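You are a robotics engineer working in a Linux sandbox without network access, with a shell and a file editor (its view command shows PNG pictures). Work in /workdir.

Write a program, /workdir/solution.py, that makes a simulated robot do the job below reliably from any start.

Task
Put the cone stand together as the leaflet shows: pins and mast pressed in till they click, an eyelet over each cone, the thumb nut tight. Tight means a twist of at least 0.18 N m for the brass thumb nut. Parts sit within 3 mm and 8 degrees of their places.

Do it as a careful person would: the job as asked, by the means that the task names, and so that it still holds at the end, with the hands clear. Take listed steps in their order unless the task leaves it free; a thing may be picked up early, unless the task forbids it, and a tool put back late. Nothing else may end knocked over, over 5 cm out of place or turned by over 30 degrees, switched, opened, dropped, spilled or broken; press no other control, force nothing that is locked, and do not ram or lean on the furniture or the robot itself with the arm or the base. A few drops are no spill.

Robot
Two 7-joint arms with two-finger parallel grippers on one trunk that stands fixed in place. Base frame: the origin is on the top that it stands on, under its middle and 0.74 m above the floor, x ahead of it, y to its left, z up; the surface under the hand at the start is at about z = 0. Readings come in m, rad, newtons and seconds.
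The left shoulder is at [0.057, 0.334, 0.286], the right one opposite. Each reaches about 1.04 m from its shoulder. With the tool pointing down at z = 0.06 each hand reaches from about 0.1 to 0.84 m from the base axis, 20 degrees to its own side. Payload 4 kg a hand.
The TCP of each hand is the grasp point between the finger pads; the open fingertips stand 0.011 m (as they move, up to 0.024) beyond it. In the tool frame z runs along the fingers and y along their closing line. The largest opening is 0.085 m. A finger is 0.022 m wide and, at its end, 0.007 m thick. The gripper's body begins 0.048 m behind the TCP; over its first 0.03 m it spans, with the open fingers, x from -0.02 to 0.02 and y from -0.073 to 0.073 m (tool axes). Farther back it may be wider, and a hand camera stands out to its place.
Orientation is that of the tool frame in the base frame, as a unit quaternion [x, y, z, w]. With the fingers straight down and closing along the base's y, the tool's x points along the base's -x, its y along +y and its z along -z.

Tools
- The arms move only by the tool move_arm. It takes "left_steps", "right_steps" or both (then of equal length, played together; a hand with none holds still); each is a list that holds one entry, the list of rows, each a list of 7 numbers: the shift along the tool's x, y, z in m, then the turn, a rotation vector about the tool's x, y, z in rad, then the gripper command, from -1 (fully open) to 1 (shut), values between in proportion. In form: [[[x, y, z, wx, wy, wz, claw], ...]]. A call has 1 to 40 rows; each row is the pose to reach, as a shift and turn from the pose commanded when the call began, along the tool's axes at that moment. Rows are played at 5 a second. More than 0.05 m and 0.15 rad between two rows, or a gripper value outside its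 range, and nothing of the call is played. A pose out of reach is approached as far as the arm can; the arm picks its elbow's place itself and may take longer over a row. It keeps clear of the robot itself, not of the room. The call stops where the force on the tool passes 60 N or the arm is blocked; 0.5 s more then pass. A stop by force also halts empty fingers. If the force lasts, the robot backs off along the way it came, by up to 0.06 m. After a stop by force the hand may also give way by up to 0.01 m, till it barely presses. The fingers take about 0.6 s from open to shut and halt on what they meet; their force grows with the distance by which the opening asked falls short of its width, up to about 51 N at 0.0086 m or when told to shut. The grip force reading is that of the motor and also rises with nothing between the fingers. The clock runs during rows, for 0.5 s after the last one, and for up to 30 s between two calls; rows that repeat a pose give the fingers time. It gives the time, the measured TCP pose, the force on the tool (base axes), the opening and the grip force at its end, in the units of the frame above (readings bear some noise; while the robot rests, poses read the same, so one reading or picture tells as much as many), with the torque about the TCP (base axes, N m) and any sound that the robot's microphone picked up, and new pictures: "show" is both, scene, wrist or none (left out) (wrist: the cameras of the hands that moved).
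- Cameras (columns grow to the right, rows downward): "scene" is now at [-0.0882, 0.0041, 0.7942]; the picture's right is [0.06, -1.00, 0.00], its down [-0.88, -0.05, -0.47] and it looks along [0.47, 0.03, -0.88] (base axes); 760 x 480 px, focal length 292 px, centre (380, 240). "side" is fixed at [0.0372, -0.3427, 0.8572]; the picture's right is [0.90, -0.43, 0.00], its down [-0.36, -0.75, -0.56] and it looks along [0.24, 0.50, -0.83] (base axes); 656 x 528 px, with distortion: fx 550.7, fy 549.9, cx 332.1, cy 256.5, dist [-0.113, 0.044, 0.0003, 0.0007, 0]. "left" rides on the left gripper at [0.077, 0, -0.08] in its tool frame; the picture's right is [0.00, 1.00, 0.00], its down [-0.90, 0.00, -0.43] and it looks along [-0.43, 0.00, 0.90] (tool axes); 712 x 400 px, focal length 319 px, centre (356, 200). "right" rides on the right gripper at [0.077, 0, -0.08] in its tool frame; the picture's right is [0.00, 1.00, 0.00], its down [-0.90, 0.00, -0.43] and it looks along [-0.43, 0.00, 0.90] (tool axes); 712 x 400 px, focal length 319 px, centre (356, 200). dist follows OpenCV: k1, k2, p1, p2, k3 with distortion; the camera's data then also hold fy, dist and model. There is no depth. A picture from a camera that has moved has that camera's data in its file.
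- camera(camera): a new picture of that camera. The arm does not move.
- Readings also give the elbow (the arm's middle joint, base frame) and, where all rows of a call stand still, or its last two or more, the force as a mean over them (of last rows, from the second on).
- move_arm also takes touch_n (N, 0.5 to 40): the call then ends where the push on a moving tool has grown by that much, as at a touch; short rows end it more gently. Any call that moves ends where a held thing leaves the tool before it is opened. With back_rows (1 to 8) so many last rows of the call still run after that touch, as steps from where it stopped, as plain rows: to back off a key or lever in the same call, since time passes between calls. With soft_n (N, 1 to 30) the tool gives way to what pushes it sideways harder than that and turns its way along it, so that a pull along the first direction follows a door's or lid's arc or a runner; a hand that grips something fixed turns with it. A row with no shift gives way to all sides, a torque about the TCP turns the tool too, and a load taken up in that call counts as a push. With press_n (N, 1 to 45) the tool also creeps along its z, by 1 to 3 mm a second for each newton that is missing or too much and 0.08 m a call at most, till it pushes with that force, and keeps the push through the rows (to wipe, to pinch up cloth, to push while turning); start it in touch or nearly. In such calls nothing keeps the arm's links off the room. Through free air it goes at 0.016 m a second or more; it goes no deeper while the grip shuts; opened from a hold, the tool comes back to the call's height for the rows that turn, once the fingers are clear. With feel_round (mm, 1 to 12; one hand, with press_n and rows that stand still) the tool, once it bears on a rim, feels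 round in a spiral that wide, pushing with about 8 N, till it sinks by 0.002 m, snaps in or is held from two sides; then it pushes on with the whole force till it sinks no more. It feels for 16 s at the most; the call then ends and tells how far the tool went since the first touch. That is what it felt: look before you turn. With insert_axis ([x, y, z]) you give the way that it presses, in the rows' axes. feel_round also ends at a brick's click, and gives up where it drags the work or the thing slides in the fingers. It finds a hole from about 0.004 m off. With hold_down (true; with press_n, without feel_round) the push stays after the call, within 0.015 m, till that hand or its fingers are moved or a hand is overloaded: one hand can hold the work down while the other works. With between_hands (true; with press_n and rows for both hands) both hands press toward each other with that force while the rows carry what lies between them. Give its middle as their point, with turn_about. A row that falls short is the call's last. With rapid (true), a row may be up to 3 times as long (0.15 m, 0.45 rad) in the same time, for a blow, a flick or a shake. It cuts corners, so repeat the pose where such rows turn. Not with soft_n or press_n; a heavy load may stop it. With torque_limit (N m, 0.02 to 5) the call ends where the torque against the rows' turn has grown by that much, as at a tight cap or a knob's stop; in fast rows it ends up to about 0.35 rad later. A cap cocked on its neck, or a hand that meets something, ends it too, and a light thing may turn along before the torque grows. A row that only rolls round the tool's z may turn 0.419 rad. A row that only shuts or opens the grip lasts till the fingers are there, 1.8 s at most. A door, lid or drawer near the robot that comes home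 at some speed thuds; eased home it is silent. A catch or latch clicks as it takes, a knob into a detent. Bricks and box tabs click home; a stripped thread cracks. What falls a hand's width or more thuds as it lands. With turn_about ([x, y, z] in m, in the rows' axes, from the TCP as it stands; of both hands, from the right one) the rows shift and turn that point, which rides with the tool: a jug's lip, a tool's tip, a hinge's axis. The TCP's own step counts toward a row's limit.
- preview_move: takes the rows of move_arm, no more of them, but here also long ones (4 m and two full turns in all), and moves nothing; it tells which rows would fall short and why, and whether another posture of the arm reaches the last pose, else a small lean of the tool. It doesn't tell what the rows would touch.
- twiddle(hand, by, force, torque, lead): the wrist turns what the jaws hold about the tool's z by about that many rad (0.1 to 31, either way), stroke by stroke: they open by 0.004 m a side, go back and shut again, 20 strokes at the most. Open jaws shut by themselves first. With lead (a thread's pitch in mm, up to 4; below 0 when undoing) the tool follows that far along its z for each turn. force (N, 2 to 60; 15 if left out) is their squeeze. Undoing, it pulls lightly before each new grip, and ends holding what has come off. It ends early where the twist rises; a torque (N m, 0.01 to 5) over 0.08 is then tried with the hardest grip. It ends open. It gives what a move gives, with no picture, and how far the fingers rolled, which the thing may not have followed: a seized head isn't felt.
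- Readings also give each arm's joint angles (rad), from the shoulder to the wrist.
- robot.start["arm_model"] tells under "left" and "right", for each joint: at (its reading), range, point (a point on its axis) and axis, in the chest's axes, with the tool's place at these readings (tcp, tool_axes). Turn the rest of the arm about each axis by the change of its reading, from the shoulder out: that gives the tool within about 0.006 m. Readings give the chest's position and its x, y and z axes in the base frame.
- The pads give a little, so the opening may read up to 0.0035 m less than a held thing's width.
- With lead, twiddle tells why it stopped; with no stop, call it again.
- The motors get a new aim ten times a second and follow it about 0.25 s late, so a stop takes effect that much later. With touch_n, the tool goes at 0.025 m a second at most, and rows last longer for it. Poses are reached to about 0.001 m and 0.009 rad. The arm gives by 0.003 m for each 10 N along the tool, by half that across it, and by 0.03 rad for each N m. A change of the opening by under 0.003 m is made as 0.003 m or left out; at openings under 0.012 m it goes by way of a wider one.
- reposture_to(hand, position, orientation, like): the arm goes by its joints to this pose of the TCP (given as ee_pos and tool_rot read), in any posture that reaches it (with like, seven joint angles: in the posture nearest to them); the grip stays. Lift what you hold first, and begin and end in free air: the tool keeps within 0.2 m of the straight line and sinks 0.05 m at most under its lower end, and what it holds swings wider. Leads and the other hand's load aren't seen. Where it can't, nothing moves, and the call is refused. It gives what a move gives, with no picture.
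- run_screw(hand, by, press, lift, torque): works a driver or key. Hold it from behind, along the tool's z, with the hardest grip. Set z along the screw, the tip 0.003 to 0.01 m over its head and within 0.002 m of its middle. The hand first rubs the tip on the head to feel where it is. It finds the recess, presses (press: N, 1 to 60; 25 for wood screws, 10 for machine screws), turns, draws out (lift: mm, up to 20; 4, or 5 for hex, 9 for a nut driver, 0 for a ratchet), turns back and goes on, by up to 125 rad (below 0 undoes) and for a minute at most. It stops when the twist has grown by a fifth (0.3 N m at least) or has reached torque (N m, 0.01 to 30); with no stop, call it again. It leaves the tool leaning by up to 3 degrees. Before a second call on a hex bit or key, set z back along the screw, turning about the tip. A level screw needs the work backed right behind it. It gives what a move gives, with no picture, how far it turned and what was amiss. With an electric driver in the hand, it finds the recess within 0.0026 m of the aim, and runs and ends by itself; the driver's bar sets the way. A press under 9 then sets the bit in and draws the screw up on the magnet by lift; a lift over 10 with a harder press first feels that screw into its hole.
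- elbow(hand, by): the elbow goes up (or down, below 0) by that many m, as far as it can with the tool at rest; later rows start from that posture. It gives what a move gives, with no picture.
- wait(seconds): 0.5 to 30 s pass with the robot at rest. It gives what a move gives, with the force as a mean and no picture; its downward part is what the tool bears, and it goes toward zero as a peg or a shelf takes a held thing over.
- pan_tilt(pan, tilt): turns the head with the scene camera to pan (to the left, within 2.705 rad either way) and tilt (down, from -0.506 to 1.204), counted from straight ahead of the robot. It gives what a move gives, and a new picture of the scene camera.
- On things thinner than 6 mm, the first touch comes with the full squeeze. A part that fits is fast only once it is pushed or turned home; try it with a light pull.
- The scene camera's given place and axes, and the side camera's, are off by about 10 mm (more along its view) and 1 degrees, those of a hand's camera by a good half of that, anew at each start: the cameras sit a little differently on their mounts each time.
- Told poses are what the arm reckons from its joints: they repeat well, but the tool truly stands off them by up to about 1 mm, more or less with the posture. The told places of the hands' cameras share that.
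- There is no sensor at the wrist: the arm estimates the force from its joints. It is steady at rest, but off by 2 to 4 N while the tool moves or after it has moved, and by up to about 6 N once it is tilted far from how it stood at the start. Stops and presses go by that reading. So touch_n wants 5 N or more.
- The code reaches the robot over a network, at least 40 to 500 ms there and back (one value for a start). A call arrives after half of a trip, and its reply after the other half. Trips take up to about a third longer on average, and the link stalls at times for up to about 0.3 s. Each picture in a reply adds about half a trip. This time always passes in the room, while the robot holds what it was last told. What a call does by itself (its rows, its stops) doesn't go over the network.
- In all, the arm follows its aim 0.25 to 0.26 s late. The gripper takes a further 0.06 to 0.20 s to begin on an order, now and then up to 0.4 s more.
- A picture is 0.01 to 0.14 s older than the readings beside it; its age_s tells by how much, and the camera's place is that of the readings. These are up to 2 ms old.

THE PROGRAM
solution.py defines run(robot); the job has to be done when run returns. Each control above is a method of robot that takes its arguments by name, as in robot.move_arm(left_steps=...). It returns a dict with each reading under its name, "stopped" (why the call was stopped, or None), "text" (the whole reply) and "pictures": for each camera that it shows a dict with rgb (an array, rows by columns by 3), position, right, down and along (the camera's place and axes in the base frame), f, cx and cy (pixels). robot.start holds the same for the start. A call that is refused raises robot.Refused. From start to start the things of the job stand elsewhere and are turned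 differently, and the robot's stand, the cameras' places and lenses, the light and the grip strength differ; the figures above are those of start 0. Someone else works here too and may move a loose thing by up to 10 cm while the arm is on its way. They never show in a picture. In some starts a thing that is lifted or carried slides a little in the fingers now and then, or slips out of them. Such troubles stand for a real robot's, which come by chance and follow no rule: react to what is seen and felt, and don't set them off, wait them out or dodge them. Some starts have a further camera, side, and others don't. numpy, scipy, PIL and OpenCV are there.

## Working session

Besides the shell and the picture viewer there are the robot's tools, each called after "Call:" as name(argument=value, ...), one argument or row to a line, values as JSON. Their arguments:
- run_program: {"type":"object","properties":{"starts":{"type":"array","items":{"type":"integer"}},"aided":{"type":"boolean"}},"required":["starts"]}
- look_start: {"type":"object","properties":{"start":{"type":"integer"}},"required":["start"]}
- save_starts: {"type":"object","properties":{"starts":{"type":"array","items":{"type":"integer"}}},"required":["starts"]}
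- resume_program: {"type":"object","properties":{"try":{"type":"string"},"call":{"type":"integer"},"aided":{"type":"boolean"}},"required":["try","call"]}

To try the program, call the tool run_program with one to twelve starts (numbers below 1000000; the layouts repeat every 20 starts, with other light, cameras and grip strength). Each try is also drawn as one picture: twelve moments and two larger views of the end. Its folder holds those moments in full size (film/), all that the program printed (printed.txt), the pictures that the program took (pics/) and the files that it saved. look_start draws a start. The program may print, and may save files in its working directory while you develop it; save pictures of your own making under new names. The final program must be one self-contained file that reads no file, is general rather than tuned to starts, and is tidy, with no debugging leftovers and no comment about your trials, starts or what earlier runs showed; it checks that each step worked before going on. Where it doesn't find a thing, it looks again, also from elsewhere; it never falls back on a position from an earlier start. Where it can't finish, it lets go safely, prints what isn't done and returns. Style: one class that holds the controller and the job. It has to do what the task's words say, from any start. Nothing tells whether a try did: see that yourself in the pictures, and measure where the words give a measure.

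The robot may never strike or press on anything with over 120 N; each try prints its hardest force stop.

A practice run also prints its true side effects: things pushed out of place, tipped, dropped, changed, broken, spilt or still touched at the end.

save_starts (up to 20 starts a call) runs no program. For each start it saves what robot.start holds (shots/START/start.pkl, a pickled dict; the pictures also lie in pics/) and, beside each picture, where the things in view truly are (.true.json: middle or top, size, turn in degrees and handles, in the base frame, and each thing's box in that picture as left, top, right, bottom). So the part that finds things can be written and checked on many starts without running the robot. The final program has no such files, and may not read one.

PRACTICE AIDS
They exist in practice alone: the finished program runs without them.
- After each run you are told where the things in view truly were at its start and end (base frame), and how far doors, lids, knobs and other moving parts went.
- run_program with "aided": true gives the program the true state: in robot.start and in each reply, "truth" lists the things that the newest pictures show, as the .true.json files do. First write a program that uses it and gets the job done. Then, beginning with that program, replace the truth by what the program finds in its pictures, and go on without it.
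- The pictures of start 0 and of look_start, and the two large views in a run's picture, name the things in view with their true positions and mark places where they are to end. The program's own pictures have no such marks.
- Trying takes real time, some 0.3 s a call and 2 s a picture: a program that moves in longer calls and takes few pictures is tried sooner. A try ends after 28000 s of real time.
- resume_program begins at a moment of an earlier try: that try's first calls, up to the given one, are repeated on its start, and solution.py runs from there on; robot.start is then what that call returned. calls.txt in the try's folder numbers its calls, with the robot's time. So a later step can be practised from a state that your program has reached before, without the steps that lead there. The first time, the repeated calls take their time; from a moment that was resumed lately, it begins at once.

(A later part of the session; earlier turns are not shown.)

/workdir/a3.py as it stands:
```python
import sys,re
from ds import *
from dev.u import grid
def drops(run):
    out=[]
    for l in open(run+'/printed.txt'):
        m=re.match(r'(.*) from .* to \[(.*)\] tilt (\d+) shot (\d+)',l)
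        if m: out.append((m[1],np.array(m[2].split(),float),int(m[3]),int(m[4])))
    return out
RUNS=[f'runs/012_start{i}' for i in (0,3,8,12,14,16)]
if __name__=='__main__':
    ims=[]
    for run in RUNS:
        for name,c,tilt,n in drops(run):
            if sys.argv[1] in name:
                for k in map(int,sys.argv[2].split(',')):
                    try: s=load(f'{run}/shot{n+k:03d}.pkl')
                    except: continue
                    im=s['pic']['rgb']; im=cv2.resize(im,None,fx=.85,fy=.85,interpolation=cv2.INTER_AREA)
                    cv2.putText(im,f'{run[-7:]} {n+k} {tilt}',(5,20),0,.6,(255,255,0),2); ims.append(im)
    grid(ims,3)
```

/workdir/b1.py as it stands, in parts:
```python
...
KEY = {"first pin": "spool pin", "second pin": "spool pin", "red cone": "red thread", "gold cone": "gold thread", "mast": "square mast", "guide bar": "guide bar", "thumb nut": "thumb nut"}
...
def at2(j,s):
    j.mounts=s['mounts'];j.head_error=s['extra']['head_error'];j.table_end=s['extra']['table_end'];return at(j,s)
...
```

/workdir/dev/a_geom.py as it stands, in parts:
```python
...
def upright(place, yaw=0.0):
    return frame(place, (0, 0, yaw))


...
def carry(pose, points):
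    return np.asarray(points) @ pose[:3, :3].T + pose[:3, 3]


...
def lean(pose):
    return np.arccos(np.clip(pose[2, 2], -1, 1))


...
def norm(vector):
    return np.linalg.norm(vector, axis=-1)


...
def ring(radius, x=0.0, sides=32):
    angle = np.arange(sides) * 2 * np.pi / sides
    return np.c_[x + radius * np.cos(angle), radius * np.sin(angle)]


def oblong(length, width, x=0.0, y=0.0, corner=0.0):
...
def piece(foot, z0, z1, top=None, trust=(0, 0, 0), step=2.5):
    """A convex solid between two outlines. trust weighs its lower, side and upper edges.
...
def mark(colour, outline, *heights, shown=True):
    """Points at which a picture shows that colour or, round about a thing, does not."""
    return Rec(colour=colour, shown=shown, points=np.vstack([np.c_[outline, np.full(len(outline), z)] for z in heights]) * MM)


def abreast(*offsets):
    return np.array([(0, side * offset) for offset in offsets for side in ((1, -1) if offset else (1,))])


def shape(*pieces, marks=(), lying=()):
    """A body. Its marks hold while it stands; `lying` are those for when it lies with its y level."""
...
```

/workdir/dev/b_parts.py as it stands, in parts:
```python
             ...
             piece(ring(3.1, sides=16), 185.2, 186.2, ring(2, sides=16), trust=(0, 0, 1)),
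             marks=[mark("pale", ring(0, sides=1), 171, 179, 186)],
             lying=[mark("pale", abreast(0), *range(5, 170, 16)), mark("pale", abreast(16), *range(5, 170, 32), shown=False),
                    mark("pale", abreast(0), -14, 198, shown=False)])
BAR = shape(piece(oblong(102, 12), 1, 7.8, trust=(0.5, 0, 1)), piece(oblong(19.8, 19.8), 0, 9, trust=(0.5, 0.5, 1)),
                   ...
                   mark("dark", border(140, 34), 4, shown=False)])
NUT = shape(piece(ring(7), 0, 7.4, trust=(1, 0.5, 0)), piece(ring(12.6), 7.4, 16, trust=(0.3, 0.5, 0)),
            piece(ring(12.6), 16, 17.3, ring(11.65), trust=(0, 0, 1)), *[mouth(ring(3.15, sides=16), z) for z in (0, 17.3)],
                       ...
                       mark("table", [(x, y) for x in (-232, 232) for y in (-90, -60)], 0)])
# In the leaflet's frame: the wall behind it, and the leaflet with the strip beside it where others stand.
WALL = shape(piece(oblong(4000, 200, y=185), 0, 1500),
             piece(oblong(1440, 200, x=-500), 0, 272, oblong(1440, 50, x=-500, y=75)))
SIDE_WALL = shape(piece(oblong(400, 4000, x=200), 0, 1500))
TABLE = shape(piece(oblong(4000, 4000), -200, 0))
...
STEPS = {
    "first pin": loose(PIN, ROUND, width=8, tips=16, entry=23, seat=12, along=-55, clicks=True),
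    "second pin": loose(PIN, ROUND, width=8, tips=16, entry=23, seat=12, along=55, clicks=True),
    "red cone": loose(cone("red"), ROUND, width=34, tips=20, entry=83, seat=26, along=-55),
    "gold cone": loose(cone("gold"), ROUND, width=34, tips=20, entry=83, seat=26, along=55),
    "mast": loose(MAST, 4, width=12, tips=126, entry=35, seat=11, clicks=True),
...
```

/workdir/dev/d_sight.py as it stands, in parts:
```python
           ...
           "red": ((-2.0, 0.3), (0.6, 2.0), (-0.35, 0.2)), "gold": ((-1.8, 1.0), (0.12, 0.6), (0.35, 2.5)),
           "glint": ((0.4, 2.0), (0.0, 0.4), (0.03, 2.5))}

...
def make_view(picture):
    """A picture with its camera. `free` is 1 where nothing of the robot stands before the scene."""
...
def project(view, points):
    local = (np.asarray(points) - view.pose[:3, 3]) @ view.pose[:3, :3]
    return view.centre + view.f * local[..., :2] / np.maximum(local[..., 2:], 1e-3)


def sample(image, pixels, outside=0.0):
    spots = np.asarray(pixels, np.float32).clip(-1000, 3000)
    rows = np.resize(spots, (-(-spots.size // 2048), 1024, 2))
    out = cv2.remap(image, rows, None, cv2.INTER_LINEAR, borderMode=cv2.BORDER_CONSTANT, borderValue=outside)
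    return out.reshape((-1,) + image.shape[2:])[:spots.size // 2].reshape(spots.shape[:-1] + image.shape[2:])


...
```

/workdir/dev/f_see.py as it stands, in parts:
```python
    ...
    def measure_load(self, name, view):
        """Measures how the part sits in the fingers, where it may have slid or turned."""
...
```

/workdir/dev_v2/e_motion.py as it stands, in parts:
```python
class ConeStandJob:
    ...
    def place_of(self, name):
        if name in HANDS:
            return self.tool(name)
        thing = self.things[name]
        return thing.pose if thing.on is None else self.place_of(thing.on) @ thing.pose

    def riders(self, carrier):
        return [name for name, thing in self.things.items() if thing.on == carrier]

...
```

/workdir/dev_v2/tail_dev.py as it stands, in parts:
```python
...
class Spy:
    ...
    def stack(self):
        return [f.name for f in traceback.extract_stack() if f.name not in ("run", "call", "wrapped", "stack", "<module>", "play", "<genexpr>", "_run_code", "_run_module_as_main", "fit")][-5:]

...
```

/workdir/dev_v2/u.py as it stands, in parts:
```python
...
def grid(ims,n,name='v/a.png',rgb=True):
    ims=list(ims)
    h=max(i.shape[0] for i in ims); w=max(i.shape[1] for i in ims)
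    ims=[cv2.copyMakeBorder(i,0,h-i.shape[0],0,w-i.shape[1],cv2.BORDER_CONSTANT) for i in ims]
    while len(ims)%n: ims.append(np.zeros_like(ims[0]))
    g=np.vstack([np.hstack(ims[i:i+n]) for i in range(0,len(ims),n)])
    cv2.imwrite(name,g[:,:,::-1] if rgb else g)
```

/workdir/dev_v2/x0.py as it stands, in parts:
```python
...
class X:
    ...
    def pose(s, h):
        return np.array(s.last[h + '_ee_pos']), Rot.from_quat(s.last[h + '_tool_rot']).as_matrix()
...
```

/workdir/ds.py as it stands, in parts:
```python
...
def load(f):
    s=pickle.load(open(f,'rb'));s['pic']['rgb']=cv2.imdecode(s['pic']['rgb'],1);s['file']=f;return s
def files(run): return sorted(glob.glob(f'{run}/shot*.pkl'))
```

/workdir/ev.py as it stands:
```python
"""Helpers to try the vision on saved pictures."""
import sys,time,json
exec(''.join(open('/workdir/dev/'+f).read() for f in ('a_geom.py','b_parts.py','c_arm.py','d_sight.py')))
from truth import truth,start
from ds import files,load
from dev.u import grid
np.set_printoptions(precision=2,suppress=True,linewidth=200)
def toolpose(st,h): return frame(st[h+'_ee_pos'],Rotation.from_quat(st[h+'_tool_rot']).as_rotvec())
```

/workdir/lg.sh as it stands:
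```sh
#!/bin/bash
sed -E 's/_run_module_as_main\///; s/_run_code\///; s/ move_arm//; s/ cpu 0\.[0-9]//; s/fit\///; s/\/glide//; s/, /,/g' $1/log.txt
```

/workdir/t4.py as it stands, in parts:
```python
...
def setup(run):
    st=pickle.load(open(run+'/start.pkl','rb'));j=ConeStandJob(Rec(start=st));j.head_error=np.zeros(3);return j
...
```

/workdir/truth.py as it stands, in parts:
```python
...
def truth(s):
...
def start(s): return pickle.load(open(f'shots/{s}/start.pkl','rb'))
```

View /workdir/v/a.png

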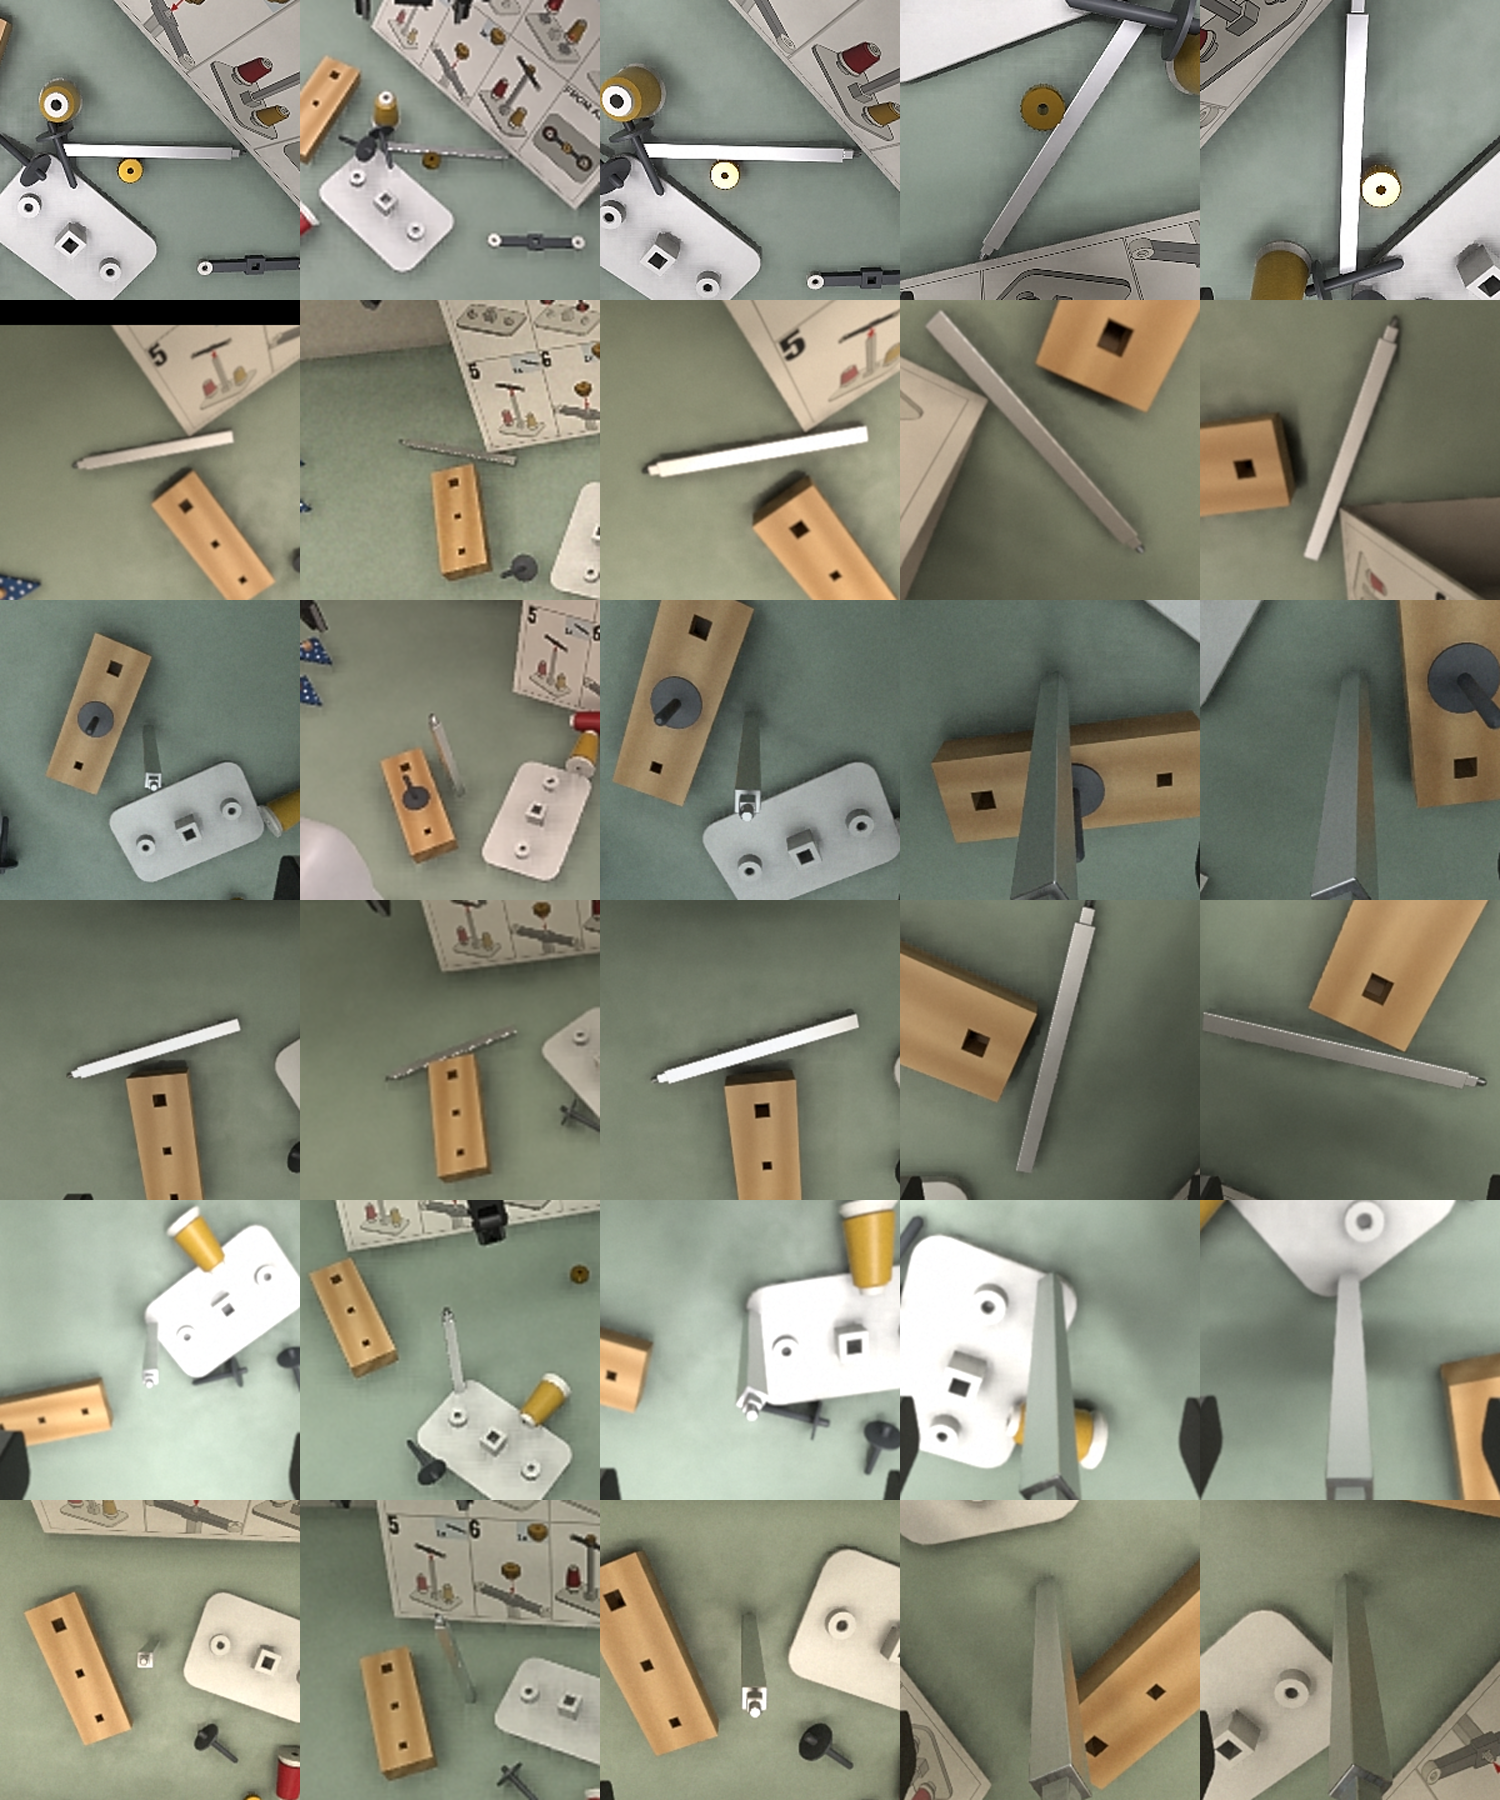

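```bash
cd /workdir && cat > b3.py <<'E'
exec(open('ev.py').read())
ims=[]
for s in range(20):
    T=truth(s);st=start(s);l=T['leaf'][0]
    P=upright((*l['centre'][:2],0),np.radians(l['yaw']))
    pic=st['pictures']['scene'];v=make_view(pic)
    xs,ys=np.meshgrid(np.arange(-.95,.75,.0036),np.arange(.15,-.6,-.0036))
    im=sample(np.float32(pic['rgb']),project(v,carry(P,np.stack([xs,ys,0*xs],-1)))).astype(np.uint8).copy()
    for x in (-.21,-.38,.21): cv2.line(im,(int((x+.95)/.0036),50),(int((x+.95)/.0036),85),(255,0,255),1)
    cv2.putText(im,str(s),(3,14),0,.5,(255,255,0),1);ims.append(im)
grid(ims,4)
E
python3 b3.py
```

```text
(no output)
```

View /workdir/v/a.png

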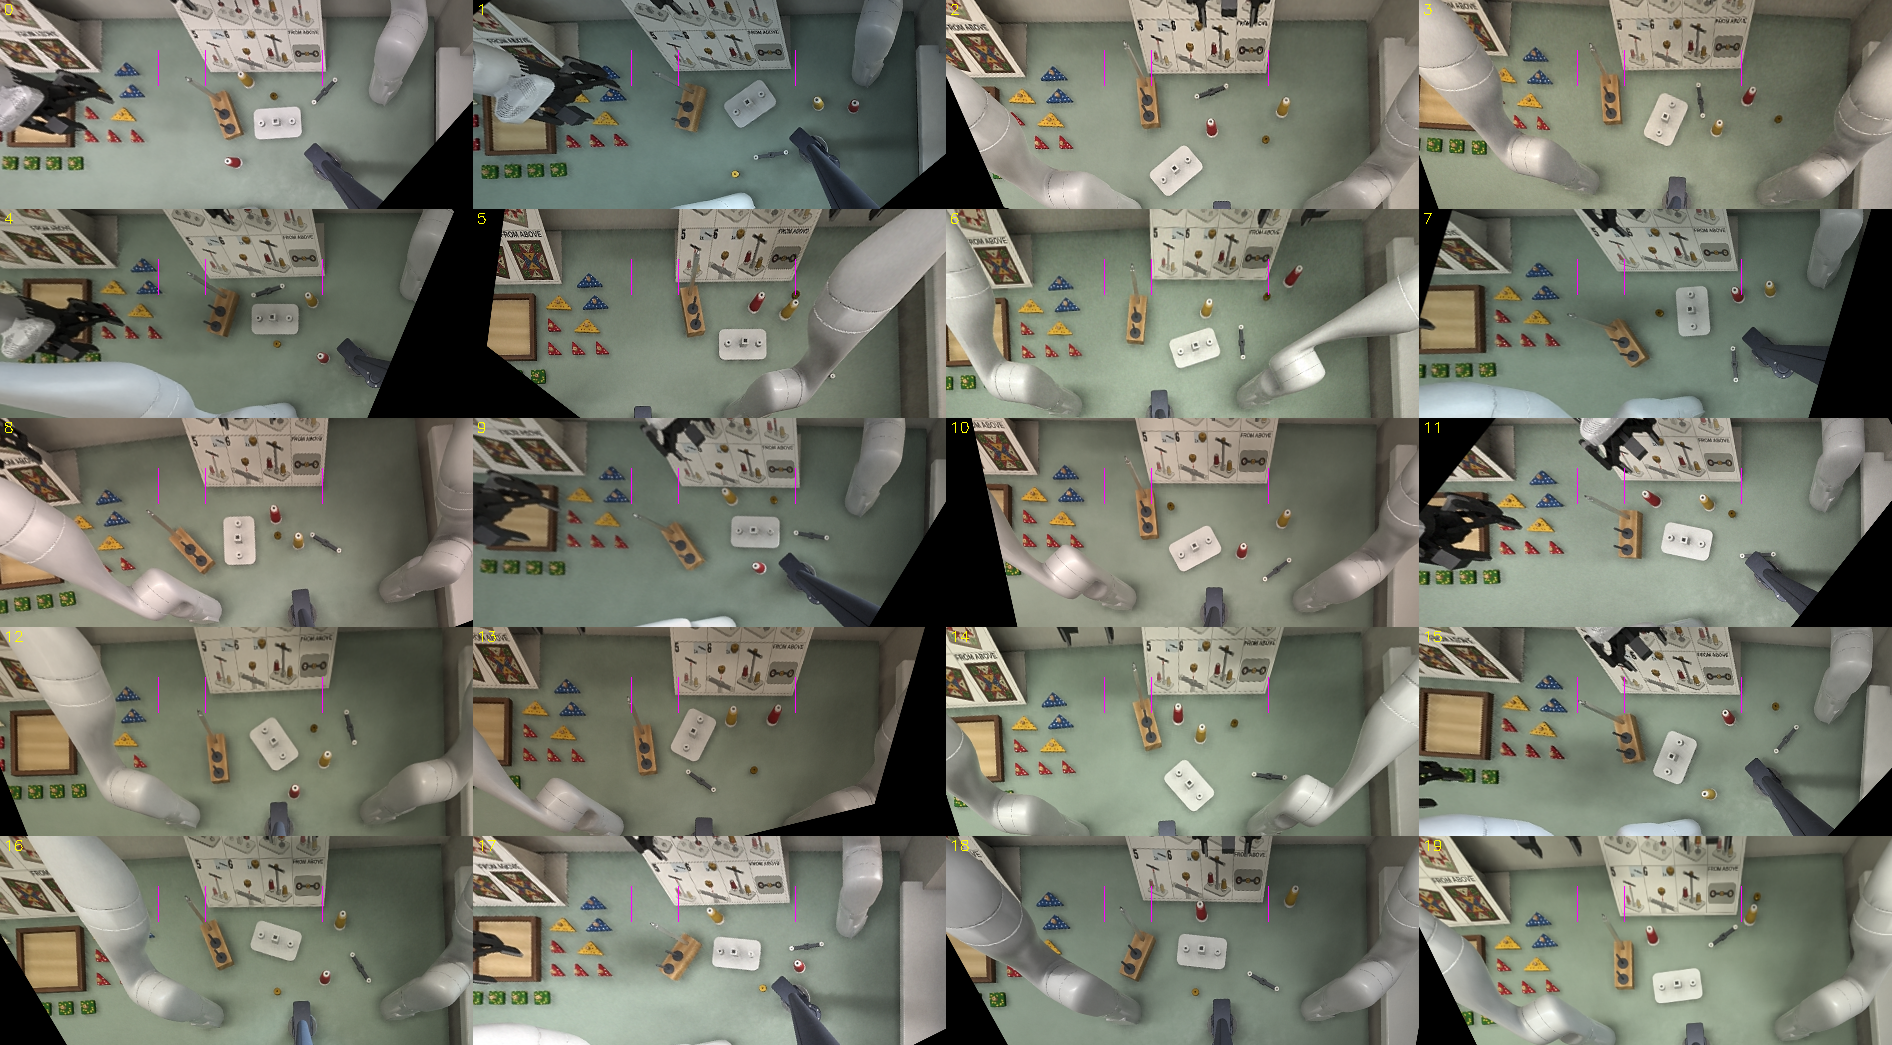

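```bash
cd /workdir && python3 - <<'E'
p='dev/b_parts.py';s=open(p).read()
a=s.index("# In the leaflet's frame");b=s.index("SIDE_WALL =")
s=s[:a]+'''# In the leaflet's frame: the wall behind it, the leaflet with some room round it, and where other leaflets stand.
WALL = shape(piece(oblong(4000, 200, y=185), 0, 1500),
             *[piece(oblong(length, 200, x), 0, 272, oblong(length, 50, x, 75)) for length, x in ((430, 0), (800, -880))])
'''+s[b:]
s=s.replace('''marks=[mark("pale", ring(0, sides=1), 171, 179, 186)],
             lying=[mark("pale", abreast(0), *range(5, 170, 16)), mark("pale", abreast(16), *range(5, 170, 32), shown=False),
                    mark("pale", abreast(0), -14, 198, shown=False)])''','''marks=[mark("steel", ring(3, sides=4), 171, 179, 186)],
             lying=[mark("steel", abreast(0), *range(5, 170, 16)), mark("steel", abreast(16), *range(5, 170, 32), shown=False),
                    mark("steel", abreast(0, 16), -10, 194, shown=False)])''')
open(p,'w').write(s)
p='dev/d_sight.py';s=open(p).read()
s=s.replace('''           "glint":''','''           "steel": ((-0.2, 1.4), (-0.04, 0.2), (-0.3, -0.035)), "glint":''')
open(p,'w').write(s)
E
python3 b1.py nut,mast
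```

```text
_start0 mast 36 1.7s d[-1.  7. -0.] lean 90/90 sup 0.56 col 0.52 sc 0.49 || d[-0.  7.  2.] lean 87/90 sup 0.51 col 0.77 sc 0.47
_start0 thumb nut 54 0.8s d[ 1. -1. -0.] lean 180/180 sup 0.71 col 0.99 sc 0.75 || d[ 1. -1. -0.] lean 0/180 sup 0.60 col 1.00 sc 0.64
_start3 mast 42 1.6s d[-2.  0. -0.] lean 90/90 sup 0.71 col 0.87 sc 0.72 || d[ -6. -15.  -2.] lean 90/90 sup 0.58 col 0.67 sc 0.51
_start3 thumb nut 56 0.8s d[ 0.  0. -0.] lean 0/0 sup 0.89 col 0.69 sc 0.83 || d[-2. -0.  4.] lean 90/0 sup 0.50 col 0.67 sc 0.48
_start8 mast 39 1.3s d[ 28. -57. -87.] lean 90/0 sup 0.31 col 0.13 sc 0.19 || d[  9. -70. -68.] lean 90/0 sup 0.25 col 0.14 sc 0.14
_start8 thumb nut 53 0.8s d[-0. -0. -1.] lean 0/0 sup 0.81 col 1.00 sc 0.85 || d[-2. -2.  3.] lean 90/0 sup 0.45 col 0.99 sc 0.49
start12 mast 36 1.7s d[ 1.  0. -0.] lean 90/90 sup 0.73 col 0.99 sc 0.77 || d[  6. -15.  -2.] lean 90/90 sup 0.63 col 0.78 sc 0.59
start12 thumb nut 50 0.9s d[-1.  5.  1.] lean 90/52 sup 0.50 col 0.97 sc 0.53 || d[  1.   4. -13.] lean 0/52 sup 0.53 col 0.78 sc 0.53
start14 mast 34 2.0s d[  0. -24.  14.] lean 1/0 sup 0.17 col 0.63 sc 0.15 || d[ -0.  -5. -85.] lean 82/0 sup 0.13 col 0.25 sc 0.11
start14 thumb nut 52 0.8s d[-1. -1. -1.] lean 0/0 sup 0.65 col 0.67 sc 0.61 || d[-4. -4. -1.] lean 28/0 sup 0.49 col 0.56 sc 0.41
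start16 mast 40 1.7s d[-3. -1.  0.] lean 0/0 sup 0.28 col 0.54 sc 0.26 || d[ 13. -56.  10.] lean 0/0 sup 0.11 col 0.67 sc 0.14
start16 thumb nut 54 0.9s d[-1.  1. -2.] lean 86/90 sup 0.85 col 0.73 sc 0.77 || d[-2.  3. -4.] lean 180/90 sup 0.60 col 0.76 sc 0.59
```

View /workdir/v/a.png

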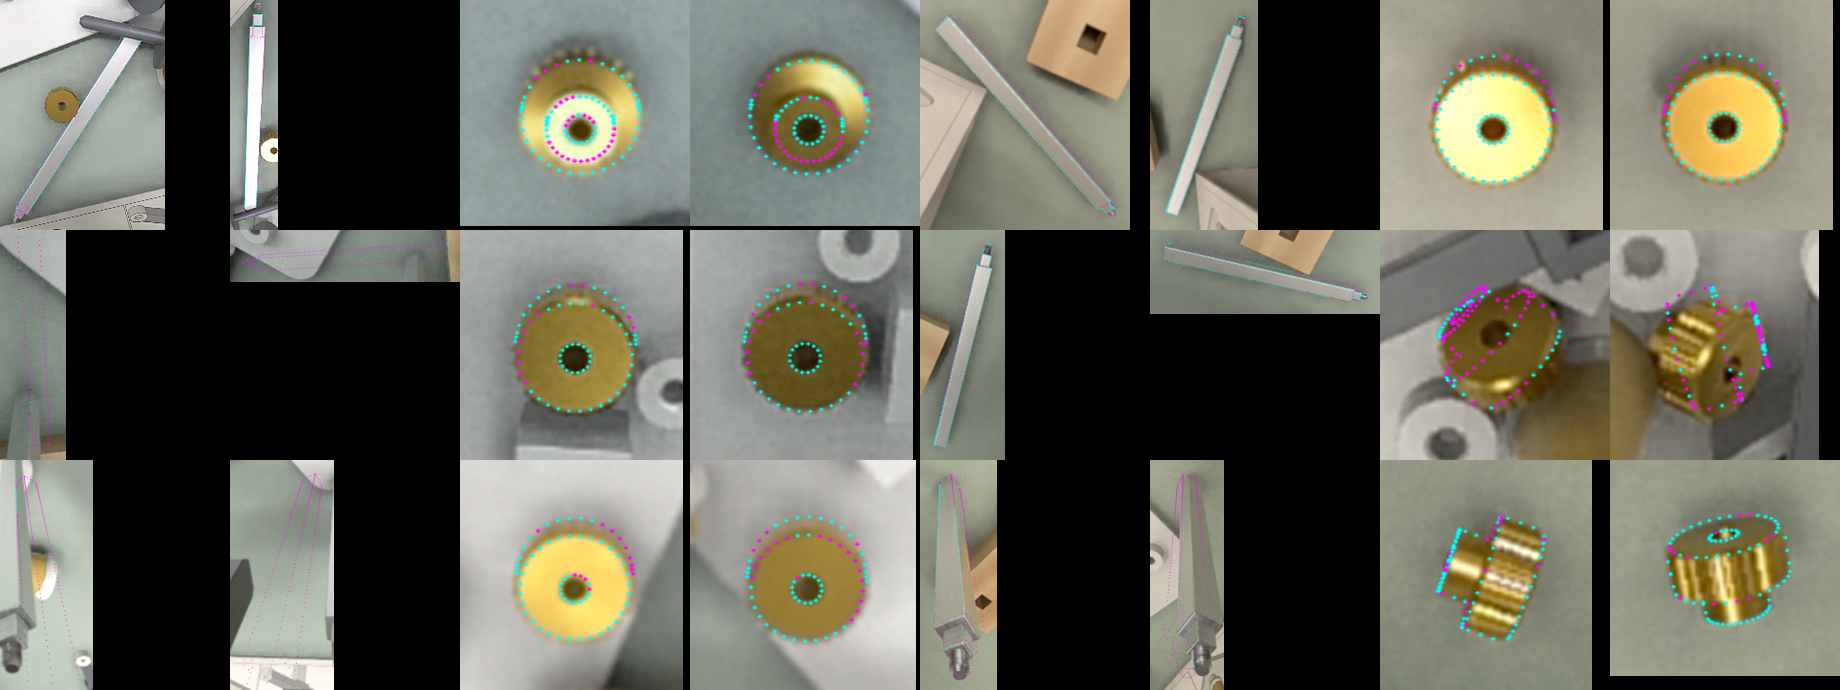

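```bash
cd /workdir && sed -i 's/NUT = shape(piece(ring(7), 0, 7.4/NUT = shape(piece(ring(6.5), 0, 7.4/' dev/b_parts.py && cat > b4.py <<'E'
exec(open('b1.py').read().split("if __name__")[0])
import glob,collections
R=collections.defaultdict(list)
for run in sorted(glob.glob('runs/011_*')):
    j=setup(run)
    for f in files(run):
        s=pickle.load(open(f,'rb'))
        if not s['tag'].endswith('line_up/look'): continue
        s=load(f);v=at2(j,s);name=j.riders(s['camera'])[0]
        b=j.measure_load(name,v)
        t=min([t for t in s['truth'] if KEY[name] in t['name']],key=lambda t:norm(j.place_of(name)[:3,3]-t['centre']))
        e=(carry(j.place_of(name),STEPS[name].body.middle)-t['centre'])*1e3
        R[name.split()[-1]].append((b.support,norm(e),np.degrees(lean(j.place_of(name))),t['tilt'],b.pose[2,3]*1e3,f[9:]))
for k,v in R.items():
    v.sort();print(k,len(v),'median',round(v[len(v)//2][0],2),'max err',max(x[1] for x in v).round(1),'max lean',max(x[2] for x in v).round(1))
    for x in v[:4]+[x for x in v[4:] if abs(x[4])>2.5 or x[1]>2]: print('   ',np.round(x[:5],2),x[5])
E
python3 b4.py; ./lg.sh runs/011_start12 | tail -42 | cut -c1-330
```

```text
pin 44 median 0.8 max err 19.7 max lean 1.9
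    [ 0.36 19.66  0.16 39.    7.38] start7/shot013.pkl
    [0.53 1.71 0.2  0.   0.26] start13/shot008.pkl
    [0.65 1.53 0.18 0.   2.21] start13/shot012.pkl
    [0.67 0.55 0.17 0.   0.59] start6/shot008.pkl
    [0.7  2.09 0.3  0.   1.29] start15/shot012.pkl
    [0.72 2.01 0.27 0.   0.88] start6/shot012.pkl
    [0.74 2.25 0.22 0.   1.14] start19/shot012.pkl
    [0.76 2.19 0.06 0.   0.4 ] start6/shot013.pkl
    [0.76 2.61 0.18 0.   0.06] start15/shot013.pkl
    [0.79 2.53 0.24 0.   0.04] start19/shot013.pkl
cone 44 median 0.85 max err 2.5 max lean 0.5
    [ 0.76  0.9   0.05  0.   -0.35] start13/shot026.pkl
    [0.78 0.78 0.2  1.   1.1 ] start13/shot025.pkl
    [0.79 1.52 0.17 0.   0.12] start18/shot017.pkl
    [ 0.8   0.63  0.12  0.   -0.16] start16/shot017.pkl
    [0.81 2.52 0.18 0.   0.76] start14/shot017.pkl
    [ 0.84  0.68  0.54  1.   20.47] start7/shot026.pkl
mast 22 median 0.8 max err 4.2 max lean 1.3
    [ 0.69  1.53  0.07  0.   -0.2 ] start13/shot030.pkl
    [ 0.72  1.54  0.35  0.   -0.24] start6/shot032.pkl
    [ 0.72  1.48  0.24  0.   -0.29] start13/shot031.pkl
    [ 0.74  1.67  0.3   0.   -0.9 ] start6/shot031.pkl
    [0.75 4.16 1.3  0.   3.21] start14/shot027.pkl
    [ 0.77  3.12  0.78  1.   -0.08] start14/shot028.pkl
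bar 22 median 0.85 max err 1.9 max lean 0.6
    [ 0.77  1.68  0.11  0.   -1.54] start13/shot035.pkl
    [ 0.78  1.41  0.13  1.   -0.83] start6/shot037.pkl
    [0.78 1.1  0.18 0.   0.09] start16/shot036.pkl
    [0.78 1.85 0.45 0.   0.99] start6/shot036.pkl
    [ 0.93  0.8   0.45  0.   -3.36] start18/shot036.pkl
nut 20 median 0.91 max err 1.8 max lean 1.0
    [ 0.85  1.09  0.2   0.   -0.1 ] start3/shot048.pkl
    [ 0.87  1.25  0.09  0.   -0.3 ] start13/shot040.pkl
    [ 0.88  0.78  0.22  0.   -0.21] start6/shot041.pkl
    [ 0.89  1.84  0.08  0.   -0.32] start7/shot051.pkl
154 t 297 set_in/sink/press r {'press_n': 7} [0.3031,0.0151,0.2077] w 0.0199 F [-1.0,-1.0,6.3] Mz 0.03  
155 t 299 let_go/set_fingers r  [0.303,0.015,0.2076] w 0.0441 F [-0.1,-0.1,1.7] Mz 0.03  
156 t 300 let_go/reach r  [0.3037,0.0152,0.2374] w 0.0441 F [0.1,1.5,-0.1] Mz -0.01  
157 t 301 let_go/reach r  [0.3025,0.0156,0.2403] w 0.0441 F [0.5,1.2,-0.6] Mz -0.04  
158 shot 34 right confirm/look
guide bar right sup 0.83 [ 0.1 -0.  -0.2] t 301.2
159 t 303 pick/close_in/set_fingers r  [0.3025,0.0155,0.24] w 0.0511 F [0.5,1.2,-0.6] Mz -0.04  
160 t 305 pick/close_in/travel/reach r  [0.3015,0.015,0.3004] w 0.0511 F [0.3,0.4,0.2] Mz -0.12  
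161 t 307 pick/close_in/travel/take_posture reposture_to r  [0.3531,-0.1261,0.2104] w 0.0511 F [0.1,1.9,0.1] Mz -0.14 dq 0.01 q [0.607,0.23,0.007,1.934,-0.005,0.977,-0.867] 
162 t 308 pick/close_in/travel/reach r  [0.3527,-0.1258,0.15] w 0.0511 F [1.0,1.6,0.5] Mz -0.03  
163 shot 35 right pick/close_in/look
164 t 310 pick/close_in/reach r  [0.353,-0.127,0.0655] w 0.0511 F [0.0,0.2,2.1] Mz -0.06  
165 shot 36 right pick/close_in/look
166 t 311 pick/close_in/reach r  [0.3531,-0.127,0.0657] w 0.0511 F [0.6,-0.1,1.8] Mz -0.04  
167 t 314 pick/lower r {'touch_n': 10} [0.3528,-0.1266,0.0302] w 0.0511 F [1.5,0.4,0.9] Mz -0.01  
168 t 315 pick/set_fingers r  [0.3529,-0.1266,0.0303] w 0.0253 F [1.6,0.6,1.1] Mz -0.01  
169 t 317 pick r  [0.3531,-0.1265,0.0857] w 0.0253 F [0.5,1.7,0.2] Mz -0.05  
170 t 320 line_up/travel/reach r  [0.3528,-0.1263,0.1865] w 0.0253 F [0.2,1.0,-1.2] Mz -0.03  
171 t 326 line_up/travel/take_posture reposture_to r  [0.3026,0.0154,0.3275] w 0.0253 F [1.2,1.4,0.4] Mz -0.07 dq 0.05 q [0.92,0.271,-0.049,1.475,0.014,1.395,0.92] 
172 t 327 line_up/travel/reach r  [0.303,0.0155,0.2673] w 0.0253 F [1.1,0.4,1.1] Mz -0.1  
173 shot 37 right line_up/look
174 t 328 line_up/reach r  [0.3032,0.0148,0.2347] w 0.0253 F [0.4,0.7,0.2] Mz -0.06  
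175 shot 38 right line_up/look
176 t 330 line_up/reach r  [0.3025,0.0152,0.2337] w 0.0253 F [1.4,0.9,0.0] Mz -0.08  
177 t 332 set_in/sink/press r {'press_n': 7} [0.3026,0.0152,0.2263] w 0.0253 F [-1.0,-0.8,7.4] Mz -0.1  
178 t 334 set_in/sink/press r {'press_n': 7} [0.3026,0.0152,0.2263] w 0.0253 F [-1.1,-0.8,7.3] Mz -0.09  
179 t 404 screw_down twiddle r  [0.303,0.0145,0.2231] w 0.038 F [0.8,1.4,0.8] Mz -0.14  fingers rolled: 17.279 | strokes: 6
180 t 467 screw_down twiddle r  [0.3032,0.0147,0.2194] w 0.0376 F [0.4,2.2,2.0] Mz -0.09  fingers rolled: 12.566 | strokes: 5
181 t 521 screw_down twiddle r  [0.3029,0.0143,0.2199] w 0.038 F [0.2,1.6,0.9] Mz -0.07  fingers rolled: 7.418 | strokes: 5 | stopped: the twist at the wrist rose to the torque asked for
182 t 522 screw_down/set_fingers r  [0.3029,0.0143,0.2198] w 0.0348 F [0.3,1.6,1.0] Mz -0.07  
183 t 524 screw_down/set_fingers r  [0.3028,0.0143,0.2199] w 0.0249 F [0.3,1.6,1.0] Mz -0.09  
184 t 527 screw_down r  [0.3024,0.0144,0.22] w 0.0249 F [0.5,0.7,0.6] Mz 0.17  
185 t 528 screw_down/set_fingers r  [0.3024,0.0144,0.2199] w 0.0348 F [0.3,0.8,0.4] Mz -0.12  
186 t 529 screw_down r  [0.3029,0.0147,0.2204] w 0.0348 F [1.7,1.2,0.0] Mz -0.09  
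187 t 530 screw_down/set_fingers r  [0.3028,0.0145,0.2205] w 0.0253 F [0.9,0.2,0.7] Mz -0.06  
188 t 533 screw_down r  [0.3024,0.0145,0.2204] w 0.0249 F [0.4,1.0,0.4] Mz 0.26  
189 t 534 screw_down/set_fingers r  [0.3024,0.0143,0.2204] w 0.0348 F [0.3,0.1,0.5] Mz -0.04  
190 t 536 screw_down r  [0.3031,0.0138,0.2204] w 0.0348 F [1.2,0.5,0.1] Mz -0.15  
191 t 537 let_go/set_fingers r  [0.3032,0.0138,0.2204] w 0.0507 F [1.1,0.8,-0.2] Mz -0.14  
192 t 538 let_go/reach r  [0.3026,0.0138,0.2564] w 0.0507 F [1.2,0.5,-1.0] Mz -0.03  
193 shot 39 right confirm/look
thumb nut right sup 0.93 [-0.1  0.1 -0.7] t 537.8
```

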